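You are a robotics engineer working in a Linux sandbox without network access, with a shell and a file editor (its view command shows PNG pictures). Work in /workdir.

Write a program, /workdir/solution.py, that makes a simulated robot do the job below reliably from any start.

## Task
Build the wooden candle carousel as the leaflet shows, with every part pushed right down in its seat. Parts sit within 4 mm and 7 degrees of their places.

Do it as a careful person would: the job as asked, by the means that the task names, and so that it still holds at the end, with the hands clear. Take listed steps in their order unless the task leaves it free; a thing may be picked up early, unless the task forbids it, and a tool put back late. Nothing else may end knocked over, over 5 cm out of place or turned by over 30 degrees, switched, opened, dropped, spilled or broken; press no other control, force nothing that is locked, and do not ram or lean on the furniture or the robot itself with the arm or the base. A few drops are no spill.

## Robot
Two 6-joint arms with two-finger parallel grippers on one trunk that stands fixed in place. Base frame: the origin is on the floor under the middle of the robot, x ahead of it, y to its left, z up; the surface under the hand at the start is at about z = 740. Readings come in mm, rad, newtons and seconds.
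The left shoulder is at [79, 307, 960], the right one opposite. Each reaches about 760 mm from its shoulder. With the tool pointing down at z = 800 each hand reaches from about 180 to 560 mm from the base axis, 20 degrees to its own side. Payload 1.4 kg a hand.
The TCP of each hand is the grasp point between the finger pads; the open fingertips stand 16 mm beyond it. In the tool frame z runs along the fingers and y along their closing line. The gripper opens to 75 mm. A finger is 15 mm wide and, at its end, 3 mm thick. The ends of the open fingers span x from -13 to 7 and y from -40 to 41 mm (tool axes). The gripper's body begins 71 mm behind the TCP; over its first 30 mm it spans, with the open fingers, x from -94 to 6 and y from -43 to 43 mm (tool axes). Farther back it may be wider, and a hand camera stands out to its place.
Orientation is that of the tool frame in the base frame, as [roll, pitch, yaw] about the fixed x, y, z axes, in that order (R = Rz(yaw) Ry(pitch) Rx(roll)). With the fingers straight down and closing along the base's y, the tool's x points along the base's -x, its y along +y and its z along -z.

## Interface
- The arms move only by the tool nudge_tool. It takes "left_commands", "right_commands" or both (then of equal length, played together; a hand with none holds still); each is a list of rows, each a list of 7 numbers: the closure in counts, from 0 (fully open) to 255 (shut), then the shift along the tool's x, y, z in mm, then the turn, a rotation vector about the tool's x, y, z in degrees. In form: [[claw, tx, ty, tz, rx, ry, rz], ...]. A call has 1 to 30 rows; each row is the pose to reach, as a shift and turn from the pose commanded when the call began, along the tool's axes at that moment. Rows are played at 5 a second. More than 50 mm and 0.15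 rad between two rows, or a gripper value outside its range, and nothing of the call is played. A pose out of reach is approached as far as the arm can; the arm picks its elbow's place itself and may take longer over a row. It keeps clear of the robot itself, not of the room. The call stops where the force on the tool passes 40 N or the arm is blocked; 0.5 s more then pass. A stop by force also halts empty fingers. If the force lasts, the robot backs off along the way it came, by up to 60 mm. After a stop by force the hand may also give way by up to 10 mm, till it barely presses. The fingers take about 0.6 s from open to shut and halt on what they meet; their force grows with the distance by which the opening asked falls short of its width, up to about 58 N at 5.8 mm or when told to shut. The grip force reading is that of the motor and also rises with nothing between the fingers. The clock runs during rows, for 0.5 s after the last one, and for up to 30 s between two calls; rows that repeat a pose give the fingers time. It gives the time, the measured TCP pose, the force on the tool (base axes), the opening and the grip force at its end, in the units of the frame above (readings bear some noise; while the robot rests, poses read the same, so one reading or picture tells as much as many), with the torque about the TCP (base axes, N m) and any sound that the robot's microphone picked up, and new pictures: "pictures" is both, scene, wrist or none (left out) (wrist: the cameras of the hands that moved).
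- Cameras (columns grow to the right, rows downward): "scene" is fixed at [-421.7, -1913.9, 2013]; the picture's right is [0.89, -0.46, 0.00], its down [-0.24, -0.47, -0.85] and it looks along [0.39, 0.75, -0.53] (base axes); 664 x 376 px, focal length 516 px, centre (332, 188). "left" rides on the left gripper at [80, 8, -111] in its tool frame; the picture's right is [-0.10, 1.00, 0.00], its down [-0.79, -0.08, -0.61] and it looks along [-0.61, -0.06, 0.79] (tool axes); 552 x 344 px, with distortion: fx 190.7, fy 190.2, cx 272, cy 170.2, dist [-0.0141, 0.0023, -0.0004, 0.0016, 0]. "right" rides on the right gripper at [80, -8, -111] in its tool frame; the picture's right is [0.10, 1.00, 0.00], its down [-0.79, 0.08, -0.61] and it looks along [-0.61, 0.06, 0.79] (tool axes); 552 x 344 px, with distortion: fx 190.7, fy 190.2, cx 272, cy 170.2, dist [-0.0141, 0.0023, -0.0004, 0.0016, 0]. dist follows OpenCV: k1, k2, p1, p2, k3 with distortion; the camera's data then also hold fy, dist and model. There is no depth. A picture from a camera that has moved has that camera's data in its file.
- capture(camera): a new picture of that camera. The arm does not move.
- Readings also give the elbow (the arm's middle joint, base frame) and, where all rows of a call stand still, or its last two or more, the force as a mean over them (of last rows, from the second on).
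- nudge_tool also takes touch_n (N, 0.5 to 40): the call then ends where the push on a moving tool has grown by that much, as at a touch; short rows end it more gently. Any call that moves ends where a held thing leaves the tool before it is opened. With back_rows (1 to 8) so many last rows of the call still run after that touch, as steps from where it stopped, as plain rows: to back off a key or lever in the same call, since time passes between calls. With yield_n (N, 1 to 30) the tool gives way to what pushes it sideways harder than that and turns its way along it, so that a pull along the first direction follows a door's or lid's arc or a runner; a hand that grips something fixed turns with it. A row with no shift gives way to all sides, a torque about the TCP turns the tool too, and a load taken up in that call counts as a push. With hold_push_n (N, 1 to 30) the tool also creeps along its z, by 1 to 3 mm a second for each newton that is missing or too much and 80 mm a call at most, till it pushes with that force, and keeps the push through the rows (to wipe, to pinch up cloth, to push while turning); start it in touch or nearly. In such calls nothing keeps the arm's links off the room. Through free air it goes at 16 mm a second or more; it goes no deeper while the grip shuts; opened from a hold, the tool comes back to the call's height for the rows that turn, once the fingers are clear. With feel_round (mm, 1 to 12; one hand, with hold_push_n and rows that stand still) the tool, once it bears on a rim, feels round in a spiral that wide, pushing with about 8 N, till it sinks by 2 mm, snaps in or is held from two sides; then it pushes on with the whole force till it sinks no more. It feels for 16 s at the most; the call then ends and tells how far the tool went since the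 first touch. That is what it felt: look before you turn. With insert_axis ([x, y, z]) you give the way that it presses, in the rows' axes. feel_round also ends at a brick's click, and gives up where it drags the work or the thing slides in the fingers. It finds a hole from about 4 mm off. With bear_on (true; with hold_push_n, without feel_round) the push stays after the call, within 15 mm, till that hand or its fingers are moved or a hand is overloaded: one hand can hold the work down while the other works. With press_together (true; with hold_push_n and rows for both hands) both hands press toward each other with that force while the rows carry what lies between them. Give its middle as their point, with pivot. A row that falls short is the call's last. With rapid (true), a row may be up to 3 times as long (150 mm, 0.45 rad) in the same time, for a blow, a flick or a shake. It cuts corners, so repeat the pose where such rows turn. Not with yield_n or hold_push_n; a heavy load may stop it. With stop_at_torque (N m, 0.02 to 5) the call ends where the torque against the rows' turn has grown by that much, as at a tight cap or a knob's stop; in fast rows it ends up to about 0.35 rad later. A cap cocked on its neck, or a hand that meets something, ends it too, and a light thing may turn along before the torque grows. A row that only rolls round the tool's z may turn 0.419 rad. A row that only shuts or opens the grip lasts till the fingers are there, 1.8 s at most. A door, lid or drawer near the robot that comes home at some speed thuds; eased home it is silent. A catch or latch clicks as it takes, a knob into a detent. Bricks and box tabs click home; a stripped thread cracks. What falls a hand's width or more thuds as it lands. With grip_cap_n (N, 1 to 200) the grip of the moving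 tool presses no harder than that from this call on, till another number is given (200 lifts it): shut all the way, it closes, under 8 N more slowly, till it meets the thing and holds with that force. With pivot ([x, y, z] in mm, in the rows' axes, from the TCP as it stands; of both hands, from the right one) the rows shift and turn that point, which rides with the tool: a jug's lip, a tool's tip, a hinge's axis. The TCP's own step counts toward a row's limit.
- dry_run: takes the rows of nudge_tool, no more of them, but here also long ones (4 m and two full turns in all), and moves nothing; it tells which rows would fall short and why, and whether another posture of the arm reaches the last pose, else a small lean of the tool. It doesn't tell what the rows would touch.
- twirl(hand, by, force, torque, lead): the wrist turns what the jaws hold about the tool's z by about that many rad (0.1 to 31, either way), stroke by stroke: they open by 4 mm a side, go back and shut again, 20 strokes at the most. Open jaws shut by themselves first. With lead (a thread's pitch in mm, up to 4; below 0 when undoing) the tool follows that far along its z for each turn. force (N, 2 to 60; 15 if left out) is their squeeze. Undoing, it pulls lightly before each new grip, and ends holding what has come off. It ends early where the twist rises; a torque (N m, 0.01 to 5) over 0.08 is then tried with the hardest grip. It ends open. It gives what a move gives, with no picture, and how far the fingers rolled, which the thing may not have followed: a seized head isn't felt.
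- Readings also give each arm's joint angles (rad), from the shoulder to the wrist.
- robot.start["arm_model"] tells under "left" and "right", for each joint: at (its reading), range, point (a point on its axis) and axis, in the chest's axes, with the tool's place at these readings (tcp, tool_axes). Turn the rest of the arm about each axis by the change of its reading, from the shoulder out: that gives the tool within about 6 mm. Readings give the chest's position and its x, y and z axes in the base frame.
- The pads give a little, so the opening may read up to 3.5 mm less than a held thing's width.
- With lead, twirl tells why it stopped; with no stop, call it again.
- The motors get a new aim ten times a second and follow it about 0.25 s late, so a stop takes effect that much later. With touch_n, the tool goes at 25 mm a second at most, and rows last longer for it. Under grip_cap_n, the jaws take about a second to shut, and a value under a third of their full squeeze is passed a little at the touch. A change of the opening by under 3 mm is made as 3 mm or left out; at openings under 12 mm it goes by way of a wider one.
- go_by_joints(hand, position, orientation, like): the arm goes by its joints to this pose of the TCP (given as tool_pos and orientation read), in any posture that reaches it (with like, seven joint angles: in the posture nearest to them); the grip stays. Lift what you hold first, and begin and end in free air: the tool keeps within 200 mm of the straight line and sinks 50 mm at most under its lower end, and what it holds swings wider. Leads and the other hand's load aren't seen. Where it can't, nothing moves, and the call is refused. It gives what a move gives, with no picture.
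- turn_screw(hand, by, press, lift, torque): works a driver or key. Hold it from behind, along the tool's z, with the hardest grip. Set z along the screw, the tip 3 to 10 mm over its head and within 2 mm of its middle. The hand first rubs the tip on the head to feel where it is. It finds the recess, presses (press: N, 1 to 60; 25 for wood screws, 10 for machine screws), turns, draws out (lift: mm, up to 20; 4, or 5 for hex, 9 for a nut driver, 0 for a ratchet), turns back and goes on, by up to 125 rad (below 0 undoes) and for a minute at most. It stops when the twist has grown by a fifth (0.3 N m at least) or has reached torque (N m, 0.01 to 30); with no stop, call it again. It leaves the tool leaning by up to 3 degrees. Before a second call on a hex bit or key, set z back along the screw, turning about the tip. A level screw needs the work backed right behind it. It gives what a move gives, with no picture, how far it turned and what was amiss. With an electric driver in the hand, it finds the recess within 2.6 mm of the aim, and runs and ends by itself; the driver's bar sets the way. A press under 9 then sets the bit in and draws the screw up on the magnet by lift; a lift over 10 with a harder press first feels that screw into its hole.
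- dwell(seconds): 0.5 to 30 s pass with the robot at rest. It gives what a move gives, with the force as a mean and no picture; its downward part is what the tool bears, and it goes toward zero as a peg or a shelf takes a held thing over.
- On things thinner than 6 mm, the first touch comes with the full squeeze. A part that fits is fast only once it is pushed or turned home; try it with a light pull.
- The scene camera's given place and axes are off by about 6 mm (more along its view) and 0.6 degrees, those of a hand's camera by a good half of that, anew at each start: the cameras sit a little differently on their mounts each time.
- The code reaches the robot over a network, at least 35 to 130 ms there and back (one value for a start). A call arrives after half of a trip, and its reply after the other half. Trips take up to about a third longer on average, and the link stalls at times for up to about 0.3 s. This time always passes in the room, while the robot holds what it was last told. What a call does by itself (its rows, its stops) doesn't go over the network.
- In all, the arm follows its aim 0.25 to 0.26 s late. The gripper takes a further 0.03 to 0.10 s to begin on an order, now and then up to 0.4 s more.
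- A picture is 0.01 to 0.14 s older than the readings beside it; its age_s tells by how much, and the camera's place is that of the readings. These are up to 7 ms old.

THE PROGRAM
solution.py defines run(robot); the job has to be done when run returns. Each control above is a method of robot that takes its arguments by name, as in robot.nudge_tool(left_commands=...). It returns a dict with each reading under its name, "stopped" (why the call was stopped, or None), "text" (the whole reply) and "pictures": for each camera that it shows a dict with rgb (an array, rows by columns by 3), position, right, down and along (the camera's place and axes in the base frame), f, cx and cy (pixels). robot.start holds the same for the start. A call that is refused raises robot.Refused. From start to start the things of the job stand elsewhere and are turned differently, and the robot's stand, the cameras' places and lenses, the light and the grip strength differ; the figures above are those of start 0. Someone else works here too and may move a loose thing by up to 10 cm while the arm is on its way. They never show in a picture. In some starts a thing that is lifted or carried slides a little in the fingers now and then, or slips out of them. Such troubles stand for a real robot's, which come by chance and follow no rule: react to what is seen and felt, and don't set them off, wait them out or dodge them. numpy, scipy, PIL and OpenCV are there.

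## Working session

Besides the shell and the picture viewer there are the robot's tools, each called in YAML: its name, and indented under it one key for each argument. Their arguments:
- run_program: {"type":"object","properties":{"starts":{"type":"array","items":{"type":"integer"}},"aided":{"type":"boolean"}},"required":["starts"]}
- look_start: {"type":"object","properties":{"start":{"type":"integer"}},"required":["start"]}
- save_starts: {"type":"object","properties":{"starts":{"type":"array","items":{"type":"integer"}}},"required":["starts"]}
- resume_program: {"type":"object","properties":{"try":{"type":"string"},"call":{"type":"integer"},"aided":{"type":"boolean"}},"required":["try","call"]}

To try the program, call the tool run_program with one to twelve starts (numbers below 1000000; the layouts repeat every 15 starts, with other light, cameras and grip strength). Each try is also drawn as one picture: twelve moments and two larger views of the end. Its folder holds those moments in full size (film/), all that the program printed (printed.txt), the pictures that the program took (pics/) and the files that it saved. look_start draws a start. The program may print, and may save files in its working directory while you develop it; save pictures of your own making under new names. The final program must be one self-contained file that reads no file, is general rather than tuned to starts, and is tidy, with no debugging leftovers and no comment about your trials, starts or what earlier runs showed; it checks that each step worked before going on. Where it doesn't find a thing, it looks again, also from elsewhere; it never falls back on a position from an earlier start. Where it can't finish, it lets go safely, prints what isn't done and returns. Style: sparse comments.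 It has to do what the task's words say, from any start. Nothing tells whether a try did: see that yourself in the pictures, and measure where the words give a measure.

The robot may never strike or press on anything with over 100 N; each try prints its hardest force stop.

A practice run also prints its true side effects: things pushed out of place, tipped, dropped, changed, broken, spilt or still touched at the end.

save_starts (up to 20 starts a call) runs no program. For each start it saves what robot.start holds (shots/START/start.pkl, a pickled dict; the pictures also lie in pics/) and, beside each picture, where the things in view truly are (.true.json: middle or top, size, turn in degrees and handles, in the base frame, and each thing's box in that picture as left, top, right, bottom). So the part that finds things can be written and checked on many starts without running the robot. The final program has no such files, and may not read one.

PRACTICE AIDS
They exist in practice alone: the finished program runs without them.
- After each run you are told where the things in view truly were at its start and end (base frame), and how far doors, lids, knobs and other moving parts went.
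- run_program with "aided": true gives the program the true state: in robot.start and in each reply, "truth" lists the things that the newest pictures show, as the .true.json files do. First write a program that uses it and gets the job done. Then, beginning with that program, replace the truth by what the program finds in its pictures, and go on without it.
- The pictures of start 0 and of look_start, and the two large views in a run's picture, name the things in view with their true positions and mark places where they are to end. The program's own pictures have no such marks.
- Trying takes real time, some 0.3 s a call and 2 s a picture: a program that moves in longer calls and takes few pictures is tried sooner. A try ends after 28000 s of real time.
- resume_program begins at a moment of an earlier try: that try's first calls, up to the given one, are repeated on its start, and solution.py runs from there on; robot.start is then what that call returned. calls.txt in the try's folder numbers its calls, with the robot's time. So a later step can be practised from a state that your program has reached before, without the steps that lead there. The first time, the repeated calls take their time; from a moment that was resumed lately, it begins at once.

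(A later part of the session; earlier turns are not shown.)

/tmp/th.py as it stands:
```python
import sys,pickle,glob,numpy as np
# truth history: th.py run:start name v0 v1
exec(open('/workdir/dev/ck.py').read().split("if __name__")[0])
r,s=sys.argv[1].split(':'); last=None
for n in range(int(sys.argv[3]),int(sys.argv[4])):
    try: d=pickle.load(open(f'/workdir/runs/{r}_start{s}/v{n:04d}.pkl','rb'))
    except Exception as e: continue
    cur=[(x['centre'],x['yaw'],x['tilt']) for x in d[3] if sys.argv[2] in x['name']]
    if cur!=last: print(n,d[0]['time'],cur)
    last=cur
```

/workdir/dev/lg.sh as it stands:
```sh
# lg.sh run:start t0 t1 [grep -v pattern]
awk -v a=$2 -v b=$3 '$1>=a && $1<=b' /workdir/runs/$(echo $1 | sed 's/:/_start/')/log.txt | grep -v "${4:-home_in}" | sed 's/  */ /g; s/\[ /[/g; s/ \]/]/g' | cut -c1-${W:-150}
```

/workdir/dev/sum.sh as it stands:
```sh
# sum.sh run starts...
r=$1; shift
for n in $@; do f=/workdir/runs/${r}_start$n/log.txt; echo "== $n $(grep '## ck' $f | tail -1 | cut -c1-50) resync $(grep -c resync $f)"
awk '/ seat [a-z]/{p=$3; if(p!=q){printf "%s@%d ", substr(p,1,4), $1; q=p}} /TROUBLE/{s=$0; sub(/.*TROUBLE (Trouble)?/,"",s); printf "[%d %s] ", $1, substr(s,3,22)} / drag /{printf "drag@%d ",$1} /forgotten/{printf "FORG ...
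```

run_program:
  starts: [29,30,31,32,33,34,35,36,37,39,41,42]
  aided: true

```text
start 29: the program ran to its end; ended at 1957 s after 1400 calls; force stops 0; side effects: none; picture: runs/039_start29/film.png
truly, at the start (base frame, mm): carousel base middle [514.0, -135.0, 758.0], turned -104.0 degrees; spindle middle [509.0, 126.0, 839.0], turned -92.0 degrees; white turntable middle [606.0, 73.0, 753.0], turned 91.0 degrees; green tree middle [423.0, 286.0, 771.0], turned -100.0 degrees; green tree middle [328.0, 200.0, 771.0], turned -76.0 degrees; green tree middle [333.0, -66.0, 771.0], turned 69.0 degrees; turned pillar middle [512.0, 178.0, 825.0], turned -92.0 degrees; turned pillar middle [509.0, 74.0, 825.0], turned -92.0 degrees; crossbar middle [550.0, -400.0, 747.0], turned -90.0 degrees; red hub middle [705.0, 182.0, 759.0], turned 144.0 degrees; vane middle [508.0, -325.0, 747.0], turned 64.0 degrees; vane middle [337.0, -379.0, 747.0], turned -87.0 degrees; vane middle [620.0, -368.0, 747.0], turned 7.0 degrees; vane middle [561.0, -527.0, 747.0], turned -47.0 degrees; vane middle [349.0, -504.0, 751.0], turned 61.0 degrees; vane middle [400.0, -627.0, 751.0], turned 98.0 degrees
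truly, at the end (base frame, mm): carousel base middle [461.0, -141.0, 758.0], turned -98.0 degrees; spindle middle [460.0, -140.0, 839.0], turned -16.0 degrees; white turntable middle [461.0, -141.0, 797.0], turned -142.0 degrees; green tree middle [440.0, -114.0, 815.0], turned -107.0 degrees; green tree middle [448.0, -172.0, 816.0], turned -165.0 degrees; turned pillar middle [451.0, -219.0, 821.0], turned -132.0 degrees; turned pillar middle [471.0, -64.0, 821.0], turned -106.0 degrees; crossbar middle [461.0, -141.0, 887.0], turned 82.0 degrees; red hub middle [460.0, -138.0, 931.0], turned -95.0 degrees; vane middle [433.0, -80.0, 927.0], turned 115.0 degrees; vane middle [396.0, -133.0, 928.0], turned 175.0 degrees; vane middle [524.0, -144.0, 929.0], turned -5.0 degrees; vane middle [497.0, -86.0, 928.0], turned 55.0 degrees; vane middle [423.0, -191.0, 929.0], turned -125.0 degrees; vane middle [487.0, -197.0, 930.0], turned -65.0 degrees; red candle middle [397.0, -182.0, 794.0], turned -148.0 degrees
The carousel is built.

start 30: the program ran to its end; ended at 1575 s after 1123 calls; force stops 0; side effects: none; picture: runs/039_start30/film.png
truly, at the start (base frame, mm): carousel base middle [397.0, -146.0, 758.0], turned 84.0 degrees; spindle middle [458.0, 118.0, 839.0], turned -90.0 degrees; white turntable middle [565.0, 50.0, 753.0], turned -87.0 degrees; green tree middle [637.0, 231.0, 771.0], turned -64.0 degrees; green tree middle [592.0, 187.0, 771.0], turned -2.0 degrees; green tree middle [331.0, 38.0, 771.0], turned 51.0 degrees; turned pillar middle [460.0, 170.0, 825.0], turned -90.0 degrees; turned pillar middle [460.0, 66.0, 825.0], turned -90.0 degrees; crossbar middle [550.0, -400.0, 747.0], turned -90.0 degrees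; red hub middle [488.0, 296.0, 759.0], turned 165.0 degrees; vane middle [448.0, -308.0, 768.0], turned 0.0 degrees; vane middle [448.0, -356.0, 768.0], turned 0.0 degrees; vane middle [336.0, -376.0, 747.0], turned -82.0 degrees; vane middle [503.0, -578.0, 747.0], turned 131.0 degrees; vane middle [615.0, -343.0, 747.0], turned 49.0 degrees; vane middle [580.0, -488.0, 754.0], turned 126.0 degrees
truly, at the end (base frame, mm): carousel base middle [351.0, -123.0, 758.0], turned 83.0 degrees; white turntable middle [352.0, -122.0, 797.0], turned 170.0 degrees; green tree middle [320.0, -134.0, 816.0], turned -155.0 degrees; green tree middle [378.0, -144.0, 816.0], turned -106.0 degrees; green tree middle [358.0, -89.0, 815.0], turned -18.0 degrees; turned pillar middle [361.0, -45.0, 821.0], turned -126.0 degrees; turned pillar middle [342.0, -200.0, 821.0], turned -57.0 degrees; crossbar middle [352.0, -122.0, 887.0], turned 83.0 degrees; red hub middle [354.0, -120.0, 931.0], turned 102.0 degrees; vane middle [374.0, -59.0, 927.0], turned 72.0 degrees; vane middle [398.0, -168.0, 929.0], turned -48.0 degrees; vane middle [417.0, -107.0, 927.0], turned 12.0 degrees; vane middle [291.0, -134.0, 930.0], turned -168.0 degrees; vane middle [311.0, -73.0, 928.0], turned 133.0 degrees; vane middle [335.0, -182.0, 930.0], turned -108.0 degrees; red candle middle [299.0, -68.0, 794.0], turned -141.0 degrees
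The carousel is built.

start 31: the program ran to its end; ended at 1538 s after 1099 calls; force stops 0; side effects: none; picture: runs/039_start31/film.png
truly, at the start (base frame, mm): carousel base middle [448.0, -127.0, 758.0], turned -108.0 degrees; spindle middle [464.0, 151.0, 839.0], turned -86.0 degrees; white turntable middle [604.0, 71.0, 753.0], turned -180.0 degrees; green tree middle [311.0, 152.0, 771.0], turned -165.0 degrees; green tree middle [326.0, 228.0, 771.0], turned 155.0 degrees; green tree middle [321.0, 43.0, 771.0], turned -66.0 degrees; turned pillar middle [463.0, 203.0, 825.0], turned -86.0 degrees; turned pillar middle [470.0, 99.0, 825.0], turned -86.0 degrees; crossbar middle [641.0, -290.0, 747.0], turned -85.0 degrees; red hub middle [575.0, 196.0, 759.0], turned -126.0 degrees; vane middle [474.0, -304.0, 768.0], turned 1.0 degrees; vane middle [582.0, -385.0, 747.0], turned 69.0 degrees; vane middle [443.0, -592.0, 760.0], turned 32.0 degrees; vane middle [478.0, -448.0, 768.0], turned 1.0 degrees; vane middle [560.0, -521.0, 747.0], turned -174.0 degrees; vane middle [327.0, -410.0, 747.0], turned -175.0 degrees
truly, at the end (base frame, mm): carousel base middle [338.0, -118.0, 758.0], turned -102.0 degrees; spindle middle [339.0, -119.0, 839.0], turned -134.0 degrees; white turntable middle [339.0, -118.0, 797.0], turned -161.0 degrees; green tree middle [317.0, -145.0, 815.0], turned -164.0 degrees; green tree middle [372.0, -125.0, 816.0], turned -178.0 degrees; green tree middle [328.0, -86.0, 816.0], turned -66.0 degrees; turned pillar middle [354.0, -42.0, 821.0], turned -132.0 degrees; turned pillar middle [322.0, -194.0, 821.0], turned -63.0 degrees; crossbar middle [338.0, -119.0, 887.0], turned -102.0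 degrees; red hub middle [339.0, -120.0, 931.0], turned -173.0 degrees; vane middle [398.0, -145.0, 928.0], turned -23.0 degrees; vane middle [280.0, -94.0, 929.0], turned 157.0 degrees; vane middle [390.0, -81.0, 929.0], turned 37.0 degrees; vane middle [331.0, -56.0, 929.0], turned 97.0 degrees; vane middle [347.0, -184.0, 928.0], turned -83.0 degrees; vane middle [288.0, -159.0, 928.0], turned -143.0 degrees
The carousel is built.

start 32: the program ran to its end; ended at 2354 s after 1638 calls; force stops 0; side effects: none; picture: runs/039_start32/film.png
truly, at the start (base frame, mm): carousel base middle [564.0, -104.0, 758.0], turned -92.0 degrees; spindle middle [508.0, 168.0, 839.0], turned -90.0 degrees; white turntable middle [707.0, 346.0, 753.0], turned 21.0 degrees; green tree middle [468.0, 322.0, 771.0], turned -13.0 degrees; green tree middle [356.0, -63.0, 771.0], turned 40.0 degrees; green tree middle [406.0, 281.0, 771.0], turned 94.0 degrees; turned pillar middle [510.0, 220.0, 825.0], turned -90.0 degrees; turned pillar middle [510.0, 116.0, 825.0], turned -90.0 degrees; crossbar middle [563.0, -328.0, 747.0], turned 96.0 degrees; red hub middle [690.0, 133.0, 759.0], turned 26.0 degrees; vane middle [475.0, -290.0, 769.0], turned -160.0 degrees; vane middle [389.0, -294.0, 747.0], turned 65.0 degrees; vane middle [658.0, -291.0, 747.0], turned 109.0 degrees; vane middle [546.0, -496.0, 747.0], turned -148.0 degrees; vane middle [634.0, -429.0, 747.0], turned -99.0 degrees; vane middle [373.0, -418.0, 751.0], turned 165.0 degrees
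truly, at the end (base frame, mm): carousel base middle [494.0, -92.0, 758.0], turned -93.0 degrees; spindle middle [495.0, -91.0, 839.0], turned -94.0 degrees; white turntable middle [494.0, -91.0, 797.0], turned 13.0 degrees; green tree middle [519.0, -68.0, 815.0], turned -68.0 degrees; green tree middle [462.0, -81.0, 816.0], turned 87.0 degrees; green tree middle [502.0, -124.0, 816.0], turned 111.0 degrees; turned pillar middle [490.0, -169.0, 821.0], turned -82.0 degrees; turned pillar middle [498.0, -13.0, 821.0], turned -92.0 degrees; crossbar middle [494.0, -91.0, 887.0], turned -93.0 degrees; red hub middle [496.0, -89.0, 931.0], turned 130.0 degrees; vane middle [556.0, -111.0, 928.0], turned -20.0 degrees; vane middle [435.0, -68.0, 928.0], turned 160.0 degrees; vane middle [545.0, -47.0, 927.0], turned 40.0 degrees; vane middle [447.0, -131.0, 929.0], turned -140.0 degrees; vane middle [484.0, -26.0, 928.0], turned 100.0 degrees; vane middle [508.0, -152.0, 929.0], turned -80.0 degrees
The carousel is built.

start 33: the program ran to its end; ended at 1763 s after 1114 calls; force stops 0; side effects: none; picture: runs/039_start33/film.png
truly, at the start (base frame, mm): carousel base middle [475.0, -100.0, 758.0], turned -90.0 degrees; spindle middle [461.0, 157.0, 839.0], turned -92.0 degrees; white turntable middle [605.0, 68.0, 753.0], turned -85.0 degrees; green tree middle [313.0, 302.0, 771.0], turned 157.0 degrees; green tree middle [555.0, 305.0, 771.0], turned -62.0 degrees; green tree middle [352.0, 174.0, 771.0], turned 43.0 degrees; turned pillar middle [465.0, 209.0, 825.0], turned -92.0 degrees; turned pillar middle [462.0, 105.0, 825.0], turned -92.0 degrees; crossbar middle [571.0, -394.0, 747.0], turned -84.0 degrees; red hub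 middle [762.0, 191.0, 759.0], turned 136.0 degrees; vane middle [628.0, -133.0, 747.0], turned -103.0 degrees; vane middle [405.0, -266.0, 769.0], turned -115.0 degrees; vane middle [317.0, -34.0, 747.0], turned 113.0 degrees; vane middle [503.0, -299.0, 747.0], turned -102.0 degrees; vane middle [592.0, -443.0, 757.0], turned 166.0 degrees; vane middle [326.0, -390.0, 751.0], turned 128.0 degrees
truly, at the end (base frame, mm): carousel base middle [475.0, -100.0, 758.0], turned -90.0 degrees; spindle middle [475.0, -100.0, 839.0], turned -55.0 degrees; white turntable middle [475.0, -100.0, 797.0], turned 22.0 degrees; green tree middle [487.0, -132.0, 816.0], turned -162.0 degrees; green tree middle [495.0, -74.0, 816.0], turned -140.0 degrees; green tree middle [441.0, -96.0, 816.0], turned 147.0 degrees; turned pillar middle [475.0, -178.0, 821.0], turned -120.0 degrees; turned pillar middle [475.0, -22.0, 821.0], turned -110.0 degrees; crossbar middle [475.0, -100.0, 887.0], turned 90.0 degrees; red hub middle [310.0, 74.0, 769.0], turned -4.0 degrees; vane middle [628.0, -133.0, 747.0], turned -103.0 degrees; vane middle [405.0, -266.0, 769.0], turned -115.0 degrees; vane middle [317.0, -34.0, 747.0], turned 113.0 degrees; vane middle [503.0, -299.0, 747.0], turned -102.0 degrees; vane middle [282.0, -203.0, 747.0], turned -83.0 degrees; vane middle [326.0, -390.0, 751.0], turned 128.0 degrees
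Not done: hub (1), vane (6)

start 34: the program ran to its end; ended at 1814 s after 1246 calls; force stops 0; side effects: none; picture: runs/039_start34/film.png
truly, at the start (base frame, mm): carousel base middle [452.0, -183.0, 758.0], turned 179.0 degrees; spindle middle [458.0, 68.0, 839.0], turned -90.0 degrees; white turntable middle [580.0, 33.0, 753.0], turned 79.0 degrees; green tree middle [379.0, 255.0, 771.0], turned -6.0 degrees; green tree middle [635.0, -92.0, 771.0], turned -11.0 degrees; green tree middle [349.0, -8.0, 771.0], turned 135.0 degrees; turned pillar middle [460.0, 120.0, 825.0], turned -90.0 degrees; turned pillar middle [460.0, 16.0, 825.0], turned -90.0 degrees; crossbar middle [561.0, -472.0, 747.0], turned -72.0 degrees; red hub middle [633.0, 168.0, 759.0], turned 47.0 degrees; vane middle [324.0, -376.0, 747.0], turned -4.0 degrees; vane middle [476.0, -367.0, 747.0], turned -105.0 degrees; vane middle [507.0, -627.0, 747.0], turned 75.0 degrees; vane middle [591.0, -547.0, 756.0], turned 104.0 degrees; vane middle [364.0, -499.0, 751.0], turned -105.0 degrees; vane middle [572.0, -457.0, 753.0], turned -170.0 degrees
truly, at the end (base frame, mm): carousel base middle [321.0, -190.0, 758.0], turned 171.0 degrees; spindle middle [321.0, -190.0, 839.0], turned 173.0 degrees; white turntable middle [322.0, -190.0, 797.0], turned -2.0 degrees; green tree middle [293.0, -171.0, 816.0], turned -66.0 degrees; green tree middle [320.0, -224.0, 815.0], turned 27.0 degrees; green tree middle [352.0, -174.0, 816.0], turned 26.0 degrees; turned pillar middle [398.0, -201.0, 821.0], turned -93.0 degrees; turned pillar middle [244.0, -178.0, 821.0], turned -143.0 degrees; crossbar middle [321.0, -189.0, 887.0], turned -9.0 degrees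; red hub middle [321.0, -191.0, 931.0], turned 7.0 degrees; vane middle [373.0, -152.0, 929.0], turned 37.0 degrees; vane middle [380.0, -216.0, 928.0], turned -23.0 degrees; vane middle [269.0, -229.0, 928.0], turned -143.0 degrees; vane middle [329.0, -255.0, 928.0], turned -83.0 degrees; vane middle [314.0, -127.0, 929.0], turned 97.0 degrees; vane middle [262.0, -165.0, 929.0], turned 157.0 degrees
The carousel is built.

start 35: the program ran to its end; ended at 2178 s after 1447 calls; force stops 0; side effects: none; picture: runs/039_start35/film.png
truly, at the start (base frame, mm): carousel base middle [558.0, -143.0, 758.0], turned -93.0 degrees; spindle middle [464.0, 106.0, 839.0], turned -97.0 degrees; white turntable middle [587.0, 97.0, 753.0], turned -102.0 degrees; green tree middle [560.0, 303.0, 771.0], turned -78.0 degrees; green tree middle [434.0, 296.0, 771.0], turned -93.0 degrees; green tree middle [496.0, 298.0, 771.0], turned 7.0 degrees; turned pillar middle [473.0, 157.0, 825.0], turned -97.0 degrees; turned pillar middle [460.0, 54.0, 825.0], turned -97.0 degrees; crossbar middle [651.0, -495.0, 747.0], turned -25.0 degrees; red hub middle [699.0, 280.0, 759.0], turned -108.0 degrees; vane middle [357.0, -355.0, 747.0], turned 57.0 degrees; vane middle [631.0, -319.0, 747.0], turned 68.0 degrees; vane middle [480.0, -443.0, 768.0], turned -5.0 degrees; vane middle [476.0, -490.0, 768.0], turned -5.0 degrees; vane middle [410.0, -568.0, 769.0], turned -74.0 degrees; vane middle [558.0, -586.0, 747.0], turned -19.0 degrees
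truly, at the end (base frame, mm): carousel base middle [314.0, -138.0, 758.0], turned -93.0 degrees; spindle middle [316.0, -137.0, 839.0], turned -109.0 degrees; white turntable middle [315.0, -138.0, 797.0], turned -44.0 degrees; green tree middle [307.0, -105.0, 816.0], turned -136.0 degrees; green tree middle [292.0, -162.0, 817.0], turned 167.0 degrees; turned pillar middle [311.0, -216.0, 822.0], turned -74.0 degrees; turned pillar middle [319.0, -60.0, 822.0], turned -134.0 degrees; crossbar middle [316.0, -138.0, 887.0], turned 87.0 degrees; red hub middle [319.0, -137.0, 931.0], turned 51.0 degrees; vane middle [309.0, -200.0, 929.0], turned -99.0 degrees; vane middle [329.0, -73.0, 928.0], turned 81.0 degrees; vane middle [369.0, -177.0, 925.0], turned -39.0 degrees; vane middle [259.0, -160.0, 932.0], turned -159.0 degrees; vane middle [286.0, -550.0, 751.0], turned -159.0 degrees; vane middle [379.0, -114.0, 925.0], turned 21.0 degrees; red candle middle [253.0, -184.0, 794.0], turned -163.0 degrees
Not done: vane (1)

start 36: the program ran to its end; ended at 2470 s after 1669 calls; force stops 0; side effects: none; picture: runs/039_start36/film.png
truly, at the start (base frame, mm): carousel base middle [525.0, 50.0, 758.0], turned -90.0 degrees; spindle middle [517.0, 315.0, 839.0], turned -93.0 degrees; white turntable middle [636.0, 277.0, 753.0], turned -106.0 degrees; green tree middle [600.0, 442.0, 771.0], turned 91.0 degrees; green tree middle [408.0, 190.0, 771.0], turned 172.0 degrees; green tree middle [353.0, -19.0, 771.0], turned 96.0 degrees; turned pillar middle [522.0, 367.0, 825.0], turned -93.0 degrees; turned pillar middle [517.0, 263.0, 825.0], turned -93.0 degrees; crossbar middle [296.0, -258.0, 747.0], turned 119.0 degrees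; red hub middle [296.0, 282.0, 759.0], turned -117.0 degrees; vane middle [665.0, 25.0, 747.0], turned 75.0 degrees; vane middle [367.0, -84.0, 747.0], turned -31.0 degrees; vane middle [647.0, -102.0, 747.0], turned -27.0 degrees; vane middle [618.0, -270.0, 747.0], turned 151.0 degrees; vane middle [494.0, -400.0, 769.0], turned 36.0 degrees; vane middle [604.0, -391.0, 751.0], turned -126.0 degrees
truly, at the end (base frame, mm): carousel base middle [467.0, 64.0, 758.0], turned -89.0 degrees; white turntable middle [468.0, 64.0, 797.0], turned -109.0 degrees; green tree middle [493.0, 86.0, 815.0], turned 2.0 degrees; green tree middle [475.0, 30.0, 815.0], turned 155.0 degrees; turned pillar middle [469.0, -13.0, 821.0], turned -99.0 degrees; turned pillar middle [466.0, 142.0, 821.0], turned -107.0 degrees; crossbar middle [468.0, 65.0, 887.0], turned 91.0 degrees; red hub middle [470.0, 64.0, 931.0], turned 141.0 degrees; vane middle [534.0, 54.0, 928.0], turned -9.0 degrees; vane middle [493.0, 4.0, 928.0], turned -69.0 degrees; vane middle [406.0, 73.0, 929.0], turned 171.0 degrees; vane middle [447.0, 124.0, 929.0], turned 111.0 degrees; vane middle [510.0, 114.0, 928.0], turned 51.0 degrees; vane middle [430.0, 13.0, 929.0], turned -129.0 degrees; red candle middle [410.0, 14.0, 794.0], turned -148.0 degrees; red candle middle [409.0, 112.0, 794.0], turned -100.0 degrees
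The carousel is built.

start 37: the program ran to its end; ended at 1765 s after 1215 calls; force stops 0; side effects: none; picture: runs/039_start37/film.png
truly, at the start (base frame, mm): carousel base middle [430.0, -208.0, 758.0], turned -89.0 degrees; spindle middle [458.0, 68.0, 839.0], turned -90.0 degrees; white turntable middle [654.0, 151.0, 753.0], turned 98.0 degrees; green tree middle [354.0, 194.0, 771.0], turned 179.0 degrees; green tree middle [578.0, -67.0, 771.0], turned -8.0 degrees; green tree middle [327.0, 109.0, 771.0], turned -100.0 degrees; turned pillar middle [460.0, 120.0, 825.0], turned -90.0 degrees; turned pillar middle [460.0, 16.0, 825.0], turned -90.0 degrees; crossbar middle [635.0, -221.0, 747.0], turned -100.0 degrees; red hub middle [539.0, 188.0, 759.0], turned 141.0 degrees; vane middle [335.0, -369.0, 747.0], turned 8.0 degrees; vane middle [504.0, -386.0, 747.0], turned -141.0 degrees; vane middle [321.0, -527.0, 747.0], turned 138.0 degrees; vane middle [599.0, -469.0, 747.0], turned 59.0 degrees; vane middle [507.0, -656.0, 751.0], turned -16.0 degrees; vane middle [497.0, -554.0, 751.0], turned -81.0 degrees
truly, at the end (base frame, mm): carousel base middle [318.0, -179.0, 758.0], turned -97.0 degrees; white turntable middle [318.0, -179.0, 797.0], turned 21.0 degrees; green tree middle [340.0, -153.0, 816.0], turned 162.0 degrees; turned pillar middle [327.0, -102.0, 821.0], turned -138.0 degrees; turned pillar middle [309.0, -257.0, 821.0], turned -99.0 degrees; crossbar middle [318.0, -179.0, 887.0], turned -97.0 degrees; red hub middle [318.0, -181.0, 931.0], turned 92.0 degrees; vane middle [349.0, -124.0, 929.0], turned 62.0 degrees; vane middle [288.0, -237.0, 928.0], turned -118.0 degrees; vane middle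 [254.0, -182.0, 929.0], turned -178.0 degrees; vane middle [383.0, -179.0, 928.0], turned 2.0 degrees; vane middle [285.0, -126.0, 929.0], turned 122.0 degrees; vane middle [353.0, -235.0, 928.0], turned -58.0 degrees; red candle middle [255.0, -221.0, 794.0], turned -166.0 degrees; red candle middle [266.0, -124.0, 794.0], turned -145.0 degrees; vane block middle [418.0, -478.0, 753.0], turned -90.0 degrees
The carousel is built.

start 39: the program ran to its end; ended at 2142 s after 1603 calls; force stops 0; side effects: none; picture: runs/039_start39/film.png
truly, at the start (base frame, mm): carousel base middle [519.0, 14.0, 758.0], turned -99.0 degrees; spindle middle [358.0, 282.0, 839.0], turned -91.0 degrees; white turntable middle [495.0, 216.0, 753.0], turned -80.0 degrees; green tree middle [442.0, 433.0, 771.0], turned -113.0 degrees; green tree middle [574.0, 394.0, 771.0], turned -58.0 degrees; green tree middle [307.0, 65.0, 771.0], turned -138.0 degrees; turned pillar middle [361.0, 334.0, 825.0], turned -91.0 degrees; turned pillar middle [359.0, 230.0, 825.0], turned -91.0 degrees; crossbar middle [659.0, -374.0, 747.0], turned -106.0 degrees; red hub middle [642.0, 294.0, 759.0], turned -123.0 degrees; vane middle [321.0, -51.0, 747.0], turned -73.0 degrees; vane middle [595.0, -165.0, 747.0], turned 107.0 degrees; vane middle [608.0, -289.0, 751.0], turned 110.0 degrees; vane middle [346.0, -275.0, 747.0], turned -120.0 degrees; vane middle [350.0, -400.0, 751.0], turned 39.0 degrees; vane middle [478.0, -406.0, 754.0], turned 104.0 degrees
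truly, at the end (base frame, mm): carousel base middle [454.0, 27.0, 758.0], turned -99.0 degrees; spindle middle [455.0, 26.0, 839.0], turned -46.0 degrees; white turntable middle [454.0, 26.0, 797.0], turned 39.0 degrees; green tree middle [421.0, 20.0, 816.0], turned -61.0 degrees; green tree middle [476.0, -1.0, 815.0], turned -83.0 degrees; turned pillar middle [443.0, -51.0, 821.0], turned -148.0 degrees; turned pillar middle [466.0, 104.0, 821.0], turned -86.0 degrees; crossbar middle [455.0, 26.0, 887.0], turned 81.0 degrees; red hub middle [456.0, 24.0, 931.0], turned 100.0 degrees; vane middle [520.0, 35.0, 928.0], turned 10.0 degrees; vane middle [434.0, -36.0, 928.0], turned -110.0 degrees; vane middle [393.0, 13.0, 929.0], turned -170.0 degrees; vane middle [479.0, 84.0, 929.0], turned 70.0 degrees; vane middle [497.0, -26.0, 927.0], turned -50.0 degrees; vane middle [415.0, 74.0, 930.0], turned 130.0 degrees; red candle middle [390.0, -13.0, 794.0], turned -148.0 degrees
The carousel is built.

start 41: the program ran to its end; ended at 1857 s after 1208 calls; force stops 0; side effects: none; picture: runs/039_start41/film.png
truly, at the start (base frame, mm): carousel base middle [475.0, 200.0, 758.0], turned -90.0 degrees; spindle middle [473.0, 460.0, 839.0], turned -86.0 degrees; white turntable middle [269.0, 619.0, 753.0], turned 81.0 degrees; green tree middle [320.0, 492.0, 750.0], turned 138.0 degrees; green tree middle [637.0, 253.0, 771.0], turned 128.0 degrees; green tree middle [413.0, 629.0, 771.0], turned -137.0 degrees; turned pillar middle [467.0, 511.0, 825.0], turned -86.0 degrees; turned pillar middle [475.0, 408.0, 825.0], turned -86.0 degrees; crossbar middle [638.0, -42.0, 747.0], turned -91.0 degrees; red hub middle [636.0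, 403.0, 759.0], turned 71.0 degrees; vane middle [626.0, 153.0, 747.0], turned 48.0 degrees; vane middle [293.0, 81.0, 747.0], turned 142.0 degrees; vane middle [456.0, -52.0, 768.0], turned 1.0 degrees; vane middle [320.0, -10.0, 747.0], turned 134.0 degrees; vane middle [419.0, 62.0, 768.0], turned -176.0 degrees; vane middle [640.0, -114.0, 761.0], turned 129.0 degrees
truly, at the end (base frame, mm): carousel base middle [356.0, 211.0, 758.0], turned -82.0 degrees; white turntable middle [357.0, 212.0, 797.0], turned 35.0 degrees; green tree middle [372.0, 243.0, 815.0], turned 128.0 degrees; green tree middle [376.0, 184.0, 816.0], turned -125.0 degrees; green tree middle [323.0, 209.0, 816.0], turned -142.0 degrees; turned pillar middle [366.0, 133.0, 821.0], turned -126.0 degrees; turned pillar middle [346.0, 288.0, 821.0], turned -102.0 degrees; crossbar middle [357.0, 211.0, 887.0], turned 98.0 degrees; red hub middle [358.0, 211.0, 931.0], turned 55.0 degrees; vane middle [417.0, 238.0, 928.0], turned 25.0 degrees; vane middle [364.0, 275.0, 928.0], turned 85.0 degrees; vane middle [411.0, 174.0, 928.0], turned -35.0 degrees; vane middle [306.0, 249.0, 929.0], turned 145.0 degrees; vane middle [300.0, 184.0, 929.0], turned -155.0 degrees; vane middle [353.0, 147.0, 929.0], turned -95.0 degrees; red candle middle [305.0, 155.0, 794.0], turned -173.0 degrees
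The carousel is built.

start 42: the program ran to its end; ended at 2237 s after 1591 calls; force stops 0; side effects: none; picture: runs/039_start42/film.png
truly, at the start (base frame, mm): carousel base middle [449.0, -198.0, 758.0], turned -76.0 degrees; spindle middle [475.0, 65.0, 839.0], turned -89.0 degrees; white turntable middle [570.0, -9.0, 753.0], turned -90.0 degrees; green tree middle [496.0, 212.0, 771.0], turned -11.0 degrees; green tree middle [338.0, 107.0, 771.0], turned -1.0 degrees; green tree middle [563.0, 192.0, 771.0], turned -109.0 degrees; turned pillar middle [476.0, 117.0, 825.0], turned -89.0 degrees; turned pillar middle [478.0, 13.0, 825.0], turned -89.0 degrees; crossbar middle [566.0, -474.0, 747.0], turned -76.0 degrees; red hub middle [651.0, 140.0, 759.0], turned 49.0 degrees; vane middle [342.0, -391.0, 748.0], turned 32.0 degrees; vane middle [617.0, -613.0, 747.0], turned -116.0 degrees; vane middle [544.0, -407.0, 761.0], turned -15.0 degrees; vane middle [644.0, -479.0, 747.0], turned -101.0 degrees; vane middle [446.0, -676.0, 751.0], turned -35.0 degrees; vane middle [340.0, -575.0, 751.0], turned 37.0 degrees
truly, at the end (base frame, mm): carousel base middle [336.0, -180.0, 758.0], turned -75.0 degrees; white turntable middle [336.0, -180.0, 797.0], turned -32.0 degrees; green tree middle [318.0, -209.0, 816.0], turned 171.0 degrees; green tree middle [320.0, -150.0, 815.0], turned 27.0 degrees; green tree middle [370.0, -181.0, 816.0], turned 106.0 degrees; turned pillar middle [356.0, -256.0, 821.0], turned -87.0 degrees; turned pillar middle [317.0, -105.0, 821.0], turned -109.0 degrees; crossbar middle [337.0, -180.0, 887.0], turned 105.0 degrees; red hub middle [336.0, -179.0, 931.0], turned -171.0 degrees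; vane middle [286.0, -219.0, 929.0], turned -141.0 degrees; vane middle [396.0, -202.0, 929.0], turned -21.0 degrees; vane middle [327.0, -115.0, 928.0], turned 99.0 degrees; vane middle [276.0, -155.0, 928.0], turned 159.0 degrees; vane middle [346.0, -242.0, 929.0], turned -81.0 degrees; vane middle [386.0, -138.0, 928.0], turned 39.0 degrees; red candle middle [292.0, -242.0, 794.0], turned -156.0 degrees
The carousel is built.
```

```bash
cd /workdir && sh dev/sum.sh 039 29 30 31 32 33 34 35 36 37 39 41 42 2>&1 | cut -c1-700
```

```text
== 29 1924.4 ## ck 33 cpu 261 real 3608 rss 256 353 resync 2
spin@159 turn@285 tree@356 pill@604 cand@750 cros@1033 hub@1149 vane@1225 [1571 a thing had to be look] 
== 30 1549.5 ## ck 24 cpu 203 real 3029 rss 264 347 resync 5
[123 the grasp doesn't suit] spin@151 turn@217 tree@287 pill@561 cand@716 cros@1024 hub@1119 vane@1178 
== 31 1510.5 ## ck 23 cpu 185 real 2974 rss 255 340 resync 0
spin@163 turn@248 tree@314 pill@526 cand@652 drag@912 cros@965 hub@1038 vane@1121 
== 32 2326.3 ## ck 58 cpu 330 real 4187 rss 167 340 resync 4
spin@162 turn@236 tree@314 pill@562 cand@723 cros@1008 hub@1132 vane@1194 [1635 a thing had to be look] [1693 a thing had to be look] [1714 the grasp doesn't suit] [1722 the grasp doesn't suit] [1732 a thing had to be look] [1771 a thing had to be look] [1816 a thing had to be look] [1850 a thing had to be look] [1900 a thing had to be look] [1947 a thing had to be look] [1986 a thing had to be look] [2025 a thing had to be look] [2163 a thing had to be look] [2173 a thing had to be look] [2324 a thing had to be look] 
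== 33 1740.0 ## ck 46 cpu 252 real 2979 rss 163 355 resync 1
spin@136 turn@209 tree@299 pill@586 cand@739 cros@1087 drag@1182 [1242 a thing had to be look] [1303 a thing had to be look] [1338 the fingers missed')] [1371 the fingers missed')] [1402 the fingers missed')] [1433 the fingers missed')] [1464 the fingers missed')] [1496 the fingers missed')] [1529 the fingers missed')] [1568 the fingers missed')] [1611 the fingers missed')] [1645 the fingers missed')] [1689 the fingers missed')] [1738 the fingers missed')] 
== 34 1784.0 ## ck 31 cpu 234 real 3431 rss 262 350 resync 2
[118 the grasp doesn't suit] [123 the grasp doesn't suit] spin@178 turn@255 tree@321 pill@574 cand@731 cros@1115 hub@1217 vane@1285 [1701 a thing had to be look] 
== 35 2149.6 ## ck 56 cpu 277 real 3963 rss 167 350 resync 3
spin@180 turn@255 tree@325 pill@627 cand@790 cros@1119 [1199 a thing had to be look] hub@1219 vane@1287 [1348 a thing had to be look] [1720 a thing had to be look] [1765 a thing had to be look] [1813 a thing had to be look] [1867 a thing had to be look] [1915 a thing had to be look] [1958 a thing had to be look] [2011 a thing had to be look] [2020 a thing had to be look] [2034 a thing had to be look] [2041 the grasp doesn't suit] [2052 the grasp doesn't suit] [2083 the fingers missed')] [2136 a thing had to be look] [2147 a thing had to be look] 
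== 36 2441.5 ## ck 55 cpu 378 real 4417 rss 259 348 resync 9
spin@178 turn@274 Trou@279 [279 the seat doesn't suit ] turn@281 tree@339 pill@577 cand@714 cros@1089 hub@1218 vane@1317 [1525 a thing had to be look] [1664 the grasp doesn't suit] [1753 opped('stopped in row ] [1770 the grasp doesn't suit] [1868 a thing had to be look] [1940 a thing had to be look] drag@2163 [2226 a thing had to be look] [2264 a thing had to be look] [2352 opped('stopped in row ] 
== 37 1741.0 ## ck 32 cpu 252 real 3266 rss 257 348 resync 1
spin@163 turn@230 tree@294 pill@534 cand@669 [795 a thing had to be look] drag@937 cros@1001 hub@1077 vane@1181 [1348 a thing had to be look] [1680 a thing had to be look] 
== 39 2116.7 ## ck 36 cpu 240 real 3974 rss 259 353 resync 3
spin@164 turn@241 tree@309 pill@527 cand@669 drag@953 drag@992 drag@1020 [1060 the grasp doesn't suit] cros@1122 hub@1237 vane@1290 [1949 opped('stopped in row ] 
== 41 1820.5 ## ck 32 cpu 236 real 3175 rss 255 349 resync 9
spin@175 turn@245 tree@316 pill@621 cand@753 drag@1059 drag@1093 cros@1202 hub@1289 vane@1354 [1473 a thing had to be look] [1751 a thing had to be look] 
== 42 2218.3 ## ck 45 cpu 290 real 3972 rss 258 357 resync 2
spin@157 turn@229 tree@293 pill@588 cand@729 cros@1067 hub@1153 vane@1220 [1838 a thing had to be look] [1879 the fingers missed')] [1927 a thing had to be look] [2032 a thing had to be look] 
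```

```bash
cd /workdir && grep -n "seat crossbar" runs/039_start33/log.txt | head -2; W=170 sh dev/lg.sh 039:33 1050 1800 'home_in\|see#\|homed\|  seen\|## ck\|at grasp\|lookout\|sunk\|resync' | tail -100
```

```text
391:1087.3 seat crossbar [468.1 -98.1 880.3] 0.3
1060.7 direct right c2.6 w24 at [26. 0. 19.] tilt 22->22 from [564. -394. 740.] to [468. -98. 880.]
1060.7 grasp crossbar right c2.6 w24 at [26. 0. 19.] tilt 22->22 from [564. -394. 740.] to [468. -98. 880.]
1085.7 width 23.2 of 24.0
1087.3 in hand [0. -0.1 -0.8 0.7 0.7 -0.2] 23.2
1087.3 seat crossbar [468.1 -98.1 880.3] 0.3
1104.9 pillar 0.62 0.43 9.61
1104.9 pillar 0.45 0.26 9.63
1123.8 entered? [1.1 -1.2 -6.4] [-0.6 0.3 0.2] Fz 0.1 w 23.2
1143.8 entered? [-0.7 0.5 -9.5] [-1.3 1.6 0.7] Fz -0.4 w 23.2
1152.9 entered? [-0. 0.3 -7.6] [-0.8 1. -0.2] Fz 0.1 w 23.2
1155.5 pressed [-0.3 0.6 -0.9] [0.1 0.1 0.1] Fz 10.4 w 23.2
1156.5 eased [-1. -0.4 -0.] [0.1 -0.3 -0.2] Fz 0.6 w 23.2
1161.4 released [-0.9 -0.5 0.] [0.1 -0.4 -0.4] Fz -3.2 w 41.2
1161.4 direct none
1161.4 fetch none
1182.7 direct none
1182.7 fetch none
1182.7 drag hub left [755.5 195.2 759.7] [-115.9 64.8 0.] tilt 58.67
1215.9 look for hub [629.7 259.9 759.7]
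1215.9 found 0 0.57 [741.2 222. 758.4]
1223.0 found 1 0.6 [741. 222.1 758.6]
1223.0 direct none
1223.0 fetch left c24.8 w58 at [-3. 3. -0.] tilt 57->57 from [732. 225. 775.] to [301. 74. 777.]
1223.0 grasp hub left c24.8 w58 at [-3. 3. -0.] tilt 57->57 from [732. 225. 775.] to [301. 74. 777.]
1234.9 look for hub [747.2 233.7 756.8]
1234.9 found 0 0.4 [722.9 231.1 768.7]
1242.0 found 1 0.59 [744.8 218.7 768.2]
1242.0 TROUBLE Trouble('a thing had to be looked for')
1248.4 direct none
1248.4 fetch left c23.1 w58 at [7. 4. 13.] tilt 58->58 from [728. 229. 768.] to [318. 68. 771.]
1248.4 grasp hub left c23.1 w58 at [7. 4. 13.] tilt 58->58 from [728. 229. 768.] to [318. 68. 771.]
1269.0 width 56.8 of 57.8
1270.6 in hand [-1.7 -1. -0.3 0.8 1.2 -0.3] 56.8
1270.6 set down hub [318.2 68.5 771.] -3.7
1285.4 direct left c2.5 w18 at [11. 0. 28.] tilt 16->75 from [315. 71. 769.] to [468. -98. 912.]
1285.4 grasp hub left c2.5 w18 at [11. 0. 28.] tilt 16->75 from [315. 71. 769.] to [468. -98. 912.]
1294.4 look for hub [314.4 50.8 768.4]
1294.4 found 0 0.45 [314.1 75.1 769.2]
1303.4 TROUBLE Trouble('a thing had to be looked for')
1305.4 direct left c2.5 w18 at [11. 0. 28.] tilt 17->75 from [314. 70. 769.] to [468. -98. 912.]
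1305.4 grasp hub left c2.5 w18 at [11. 0. 28.] tilt 17->75 from [314. 70. 769.] to [468. -98. 912.]
1322.2 width 0.0 of 18.0
1338.3 TROUBLE Trouble('the fingers missed')
1340.5 direct left c2.5 w18 at [11. 0. 28.] tilt 17->75 from [314. 71. 769.] to [468. -98. 912.]
1340.5 grasp hub left c2.5 w18 at [11. 0. 28.] tilt 17->75 from [314. 71. 769.] to [468. -98. 912.]
1355.7 width 0.0 of 18.0
1371.0 TROUBLE Trouble('the fingers missed')
1373.3 direct left c2.5 w18 at [11. 0. 28.] tilt 17->75 from [315. 70. 769.] to [468. -98. 912.]
1373.3 grasp hub left c2.5 w18 at [11. 0. 28.] tilt 17->75 from [315. 70. 769.] to [468. -98. 912.]
1390.2 width 0.0 of 18.0
1402.4 TROUBLE Trouble('the fingers missed')
1404.7 direct left c2.5 w18 at [11. 0. 28.] tilt 17->75 from [315. 71. 769.] to [468. -98. 912.]
1404.7 grasp hub left c2.5 w18 at [11. 0. 28.] tilt 17->75 from [315. 71. 769.] to [468. -98. 912.]
1420.5 width 0.0 of 18.0
1433.2 TROUBLE Trouble('the fingers missed')
1435.4 direct left c2.5 w18 at [11. 0. 28.] tilt 17->75 from [314. 71. 769.] to [468. -98. 912.]
1435.4 grasp hub left c2.5 w18 at [11. 0. 28.] tilt 17->75 from [314. 71. 769.] to [468. -98. 912.]
1451.3 width 0.0 of 18.0
1464.2 TROUBLE Trouble('the fingers missed')
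1466.4 direct left c2.5 w18 at [11. 0. 28.] tilt 17->75 from [314. 71. 769.] to [468. -98. 912.]
1466.4 grasp hub left c2.5 w18 at [11. 0. 28.] tilt 17->75 from [314. 71. 769.] to [468. -98. 912.]
1485.0 width 0.0 of 18.0
1496.5 TROUBLE Trouble('the fingers missed')
1498.8 direct left c2.5 w18 at [11. 0. 28.] tilt 17->75 from [314. 71. 769.] to [468. -98. 912.]
1498.8 grasp hub left c2.5 w18 at [11. 0. 28.] tilt 17->75 from [314. 71. 769.] to [468. -98. 912.]
1517.5 width 0.0 of 18.0
1529.1 look for hub [314. 51.2 768.7]
1529.1 found 0 0.41 [314.4 51. 768.7]
1529.1 TROUBLE Trouble('the fingers missed')
1540.1 direct left c2.5 w18 at [11. 0. 28.] tilt 17->75 from [315. 71. 769.] to [468. -98. 912.]
1540.1 grasp hub left c2.5 w18 at [11. 0. 28.] tilt 17->75 from [315. 71. 769.] to [468. -98. 912.]
1554.9 width 0.0 of 18.0
1568.8 TROUBLE Trouble('the fingers missed')
1571.1 direct left c2.5 w18 at [11. 0. 28.] tilt 17->75 from [315. 71. 769.] to [468. -98. 912.]
1571.1 grasp hub left c2.5 w18 at [11. 0. 28.] tilt 17->75 from [315. 71. 769.] to [468. -98. 912.]
1599.0 width 0.0 of 18.0
1611.2 TROUBLE Trouble('the fingers missed')
1613.5 direct left c2.5 w18 at [11. 3. 28.] tilt 16->75 from [305. 71. 768.] to [468. -98. 912.]
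1613.5 grasp hub left c2.5 w18 at [11. 3. 28.] tilt 16->75 from [305. 71. 768.] to [468. -98. 912.]
1627.3 width 0.0 of 18.0
1645.1 look for hub [303.9 52. 768.2]
1645.1 found 0 0.41 [303.7 52.1 768.6]
1645.1 TROUBLE Trouble('the fingers missed')
1657.3 direct left c2.5 w18 at [11. 3. 28.] tilt 17->75 from [305. 71. 768.] to [468. -98. 912.]
1657.3 grasp hub left c2.5 w18 at [11. 3. 28.] tilt 17->75 from [305. 71. 768.] to [468. -98. 912.]
1676.2 width 0.0 of 18.0
1689.6 TROUBLE Trouble('the fingers missed')
1691.8 direct left c2.5 w18 at [11. 3. 28.] tilt 18->75 from [303. 72. 769.] to [468. -98. 912.]
1691.8 grasp hub left c2.5 w18 at [11. 3. 28.] tilt 18->75 from [303. 72. 769.] to [468. -98. 912.]
1709.3 width 0.0 of 18.0
1723.8 look for hub [301.7 52.3 769.1]
1738.1 TROUBLE Trouble('the fingers missed')
1763.3 END cpu 253
```

```bash
cd /workdir && export OMP_NUM_THREADS=1 OPENBLAS_NUM_THREADS=1 && grep -n "see#" runs/039_start33/log.txt | awk -F: '{print $2}' | awk '$1>1160 && $1<1345' | cut -c1-140; python3 /tmp/th.py 039:33 hub 215 300 | cut -c1-150; sed -n 1,26p src/62_find.py; sed -n 31,121p src/62_find.py
```

```text
1161.4     see#125 v223,224 base 0.63 spin 0.62 cros 0.74 pill 0.59 pill 0.63
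1182.7     see#126 v225,226 hub 0.68
1191.5     see#127 v227 hub 0.69
1193.8     see#128 v228 hub 0.66
1215.9     see#129 v229,230 hub 0.02
1223.0     see#130 v231 hub 0.02
1223.0     see#131 v231 hub 0.60
1234.9     see#132 v232 hub 0.31
1242.0     see#133 v233 hub 0.11
1242.0     see#134 v233 hub 0.60
1252.2     see#135 v234 hub 0.70
1254.7     see#136 v235 hub 0.77
1270.6     see#137 v236 hub* 0.76
1276.7     see#138 v237 rack 0.78 vane 0.66 hub* 0.75
1285.4     see#139 v238 rack 0.72 hub 0.70
1294.4     see#140 v239 rack 0.65 vane 0.81 hub 0.42
1303.4     see#141 v240 hub 0.56
1308.1     see#142 v241 rack 0.67 vane 0.81 hub 0.47
1310.1     see#143 v242 rack 0.74 vane 0.76 hub 0.44
1338.3     see#144 v243,244 hub 0.45
215 1143.8 [([762.0, 191.0, 759.0], 136.0, 0)]
229 1213.0 [([731.0, 227.0, 769.0], -122.0, 90)]
236 1270.6 [([729.0, 227.0, 802.0], -123.0, 90)]
237 1276.7 [([308.0, 115.0, 868.0], -177.0, 91)]
238 1285.4 [([321.0, 73.0, 769.0], -179.0, 90)]
243 1330.5 [([321.0, 73.0, 769.0], -180.0, 90)]
247 1364.4 [([322.0, 73.0, 769.0], 179.0, 90)]
251 1399.1 [([321.0, 73.0, 769.0], 178.0, 90)]
267 1524.6 [([322.0, 73.0, 769.0], 178.0, 90)]
275 1607.7 [([312.0, 74.0, 769.0], -6.0, 90)]
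283 1684.5 [([310.0, 74.0, 769.0], -4.0, 90)]

# ---------------------------------------------------------------- finding things

CELL = 2.0
LEVELS = np.array([1, 7, 13, 19, 25, 31, 38, 46, 56])
WORKPLACE = (180, -860), (860, 860)
SEATED = np.array([1.2, 1.2, 0.8, 0.015, 0.015, 0.03])
EASE = {TREE: 1.3}  # dark on dark shows fewer edges


def stances(part, usual):
    """How a part may lie: as it usually does, or as it may after a fall."""
    if part is VANE and usual:
        ways = (ON_BLADE, 0), (ON_BLADE, 8), (ON_SIDE, 0), (ON_SIDE, 10), (UP, 0), (UP, 10), (ON_BLADE * [0, 1, 1], 0), (ON_BACK, 0)
        return [resting(part, up, above) for up, above in ways]
    if part is VANE:
        ups = [(0.15, 0.99, 0), (0, 0.72, -0.69), (0.2, -0.3, 0.9), (-0.1, -0.85, 0.5), ON_BLADE, ON_SIDE, ON_BACK]
        return [resting(part, up, above) for up in ups for above in (4, 20)]
    lying = [LYING[part]] if part in LYING else []
    if usual:
        return [resting(part, up) for up in [UP] * (part not in (SPINDLE, PILLAR)) + lying]
    others = {CROSSBAR: [UP, EY], HUB: [UP, EX, (1, 0, -1.6)], TURNTABLE: [UP, (1, 0, -2)]}.get(part, lying)
    return [resting(part, up, above) for up in others for above in (0, 20)]


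@functools.cache
def warps(view, low, size, levels):
    """For each level, the pixels that show the cells of a map, and how well."""
    axes = [a + (4 * np.arange(n // 4) + 1.5) * CELL for a, n in zip(low, size)]
    for level in levels:
        P = np.stack(np.meshgrid(*axes, TABLE + level, indexing="ij"), -1)[:, :, 0]
        yield (cv2.resize(a.astype(np.float32), size[::-1]) for a in (view.project(P), view.sight(P)))


class Relief:
    """The views laid over each other as seen from above, level by level: their colours and edges."""

    def __init__(self, views, low, high):
        self.views, self.low = views, np.array(low, float)
        self.size = tuple(int(n) * 4 for n in np.ceil((high - self.low) / (4 * CELL)))
        self.maps = np.zeros((len(LEVELS), *self.size, 7), np.float16)
        for k, level in enumerate(LEVELS):
            total, weights = np.zeros((*self.size, 7), np.float32), np.full(self.size, 1e-4, np.float32)
            for view in views:
                (uv, sight), = warps(view, self.low, self.size, [level])
                x, y, w, h = cv2.boundingRect((sight > 0.15).astype(np.uint8))
                if w and h:
                    part = np.s_[y:y + h, x:x + w]
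                    weight = cv2.erode(sight[part], np.ones((7, 7))) ** 3
                    rgb, colours = (cv2.remap(image, uv[part], None, cv2.INTER_LINEAR) for image in (view.rgb, view.colours))
                    total[part] += np.dstack([colours / np.float32(255), edges(rgb, 0.06)]) * weight[..., None]
                    weights[part] += weight
            total /= weights[..., None]
            self.maps[k] = np.dstack([cv2.GaussianBlur(total[..., :5], (0, 0), 0.7), cv2.GaussianBlur(total[..., 5:], (0, 0), 0.9)])

    def cells(self, P):
        return np.round((P[..., :2] - self.low) / CELL).astype(int)

    def erase(self, part, T):
        """Takes a known thing out of the maps."""
        for corners in part.hulls:
            P = apply(T, corners)
            rim, inner = cv2.convexHull(self.cells(P)[:, ::-1].astype(np.int32)), np.zeros(self.size, np.uint8)
            cv2.fillConvexPoly(inner, rim, 1)
            edge = cv2.polylines(inner * 0, [rim], True, 1, 3) > 0
            for level, maps in zip(TABLE + LEVELS, self.maps):
                if level < P[:, 2].max() + 10:
                    maps[edge, 5:] *= 0.25
                if level < P[:, 2].max() - 2 + 12 * (part is VANE):
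                    maps[inner > 0] = 0

    def candidates(self, part, rest, centre, reach):
        """The best yaw and score of each likely place of a part that rests like this."""
        eye = apply(inv(rest), UP * 1e4)
        rows = part.outline(eye)
        rows = rows[~part.hides(eye, rows[:, :3]) & (rows[:, 10] < 2) & (apply(rest, rows[:, :3])[:, 2] < TABLE + 66)]
        if not len(rows):
            return np.zeros((0, 4, 4)), np.zeros(0)
        rows = rows[RANDOM.permutation(len(rows))[:96]]
        P, along, out = apply(rest, rows[:, :3]), rows[:, 3:6] @ rest[:3, :3].T, rows[:, 6:9] @ rest[:3, :3].T
        normal = unit(np.cross(along, UP))
        normal *= np.sign((normal * out).sum(1))[:, None]
        level, colour = abs(P[:, 2:] - TABLE - LEVELS).argmin(1), rows[:, 9].astype(int)
        own = self.maps[int(np.median(level)), :, :, np.bincount(colour).argmax()] > 0.35
        spots = np.argwhere(cv2.dilate(own.astype(np.uint8), np.ones((9, 9)))[::2, ::2]) * 2
        spots = spots[norm(spots * CELL + self.low - centre[:2]) < reach]
        upright = abs(rest[2, 2]) > 0.99
        turns = 1 if not upright else part.turns or 1e3
        yaws = np.linspace(0, 2 * np.pi / turns, int(2 * np.pi / turns * norm(P[:, :2]).max() / 4.5) + 1, endpoint=False)
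        flat, strides = self.maps.ravel(), np.array([self.size[1], 1]) * 7
        first, scores = (spots @ strides).astype(np.int32)[:, None], np.zeros((len(yaws), len(spots)))
        for score, R in zip(scores, rotation(np.outer(yaws, UP))):
            n = normal @ R.T
            terms = [(0, 5, n[:, 1] ** 2 - n[:, 0] ** 2), (0, 6, 2 * n[:, 0] * n[:, 1]), (-3, colour, 0.35 + 0 * level),
                     (4, colour, -0.12 + 0 * level)]
            where = np.stack([np.round((P @ R.T + n * d)[:, :2] / CELL).astype(int) @ strides + level * self.maps[0].size + channel
                              for d, channel, _ in terms], 1).astype(np.int32)
            weight = np.stack([w for *_, w in terms], 1).astype(np.float32)
            k = np.arange(len(spots))
            for count in (16, len(P)):
                found = flat.take(first[k] + where[:count].ravel(), mode="clip") @ weight[:count].ravel() / min(count, len(P))
                score[k], k = found * (count == len(P)), k[np.argsort(-found)[:len(k) // 12 + 60]]
        order = np.argsort(-scores, axis=None)[:1200]
        yaw, spot = np.unravel_index(order, scores.shape)
        return pose(np.c_[spots[spot] * CELL + self.low, 0 * spot]) @ turn(UP, yaws[yaw]) @ rest, scores.ravel()[order]

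    def guesses(self, part, rests, centre, reach, count):
        places, scores = (np.concatenate(c) for c in zip(*(self.candidates(part, rest, centre, reach) for rest in rests)))
        axis = places[:, :3, 0] if part.turns else places[:, :3, 2]
        middles, chosen = apply(places, part.middle), []
        for k in np.argsort(-scores):
            if len(chosen) < count and not any(norm(middles[k] - middles[j]) < 5 + part.radius / 6 and axis[k] @ axis[j] > 0.96
                                               and places[k, :3, 2] @ places[j, :3, 2] > 0.9 for j in chosen):
                chosen.append(k)
        return places[chosen]
```

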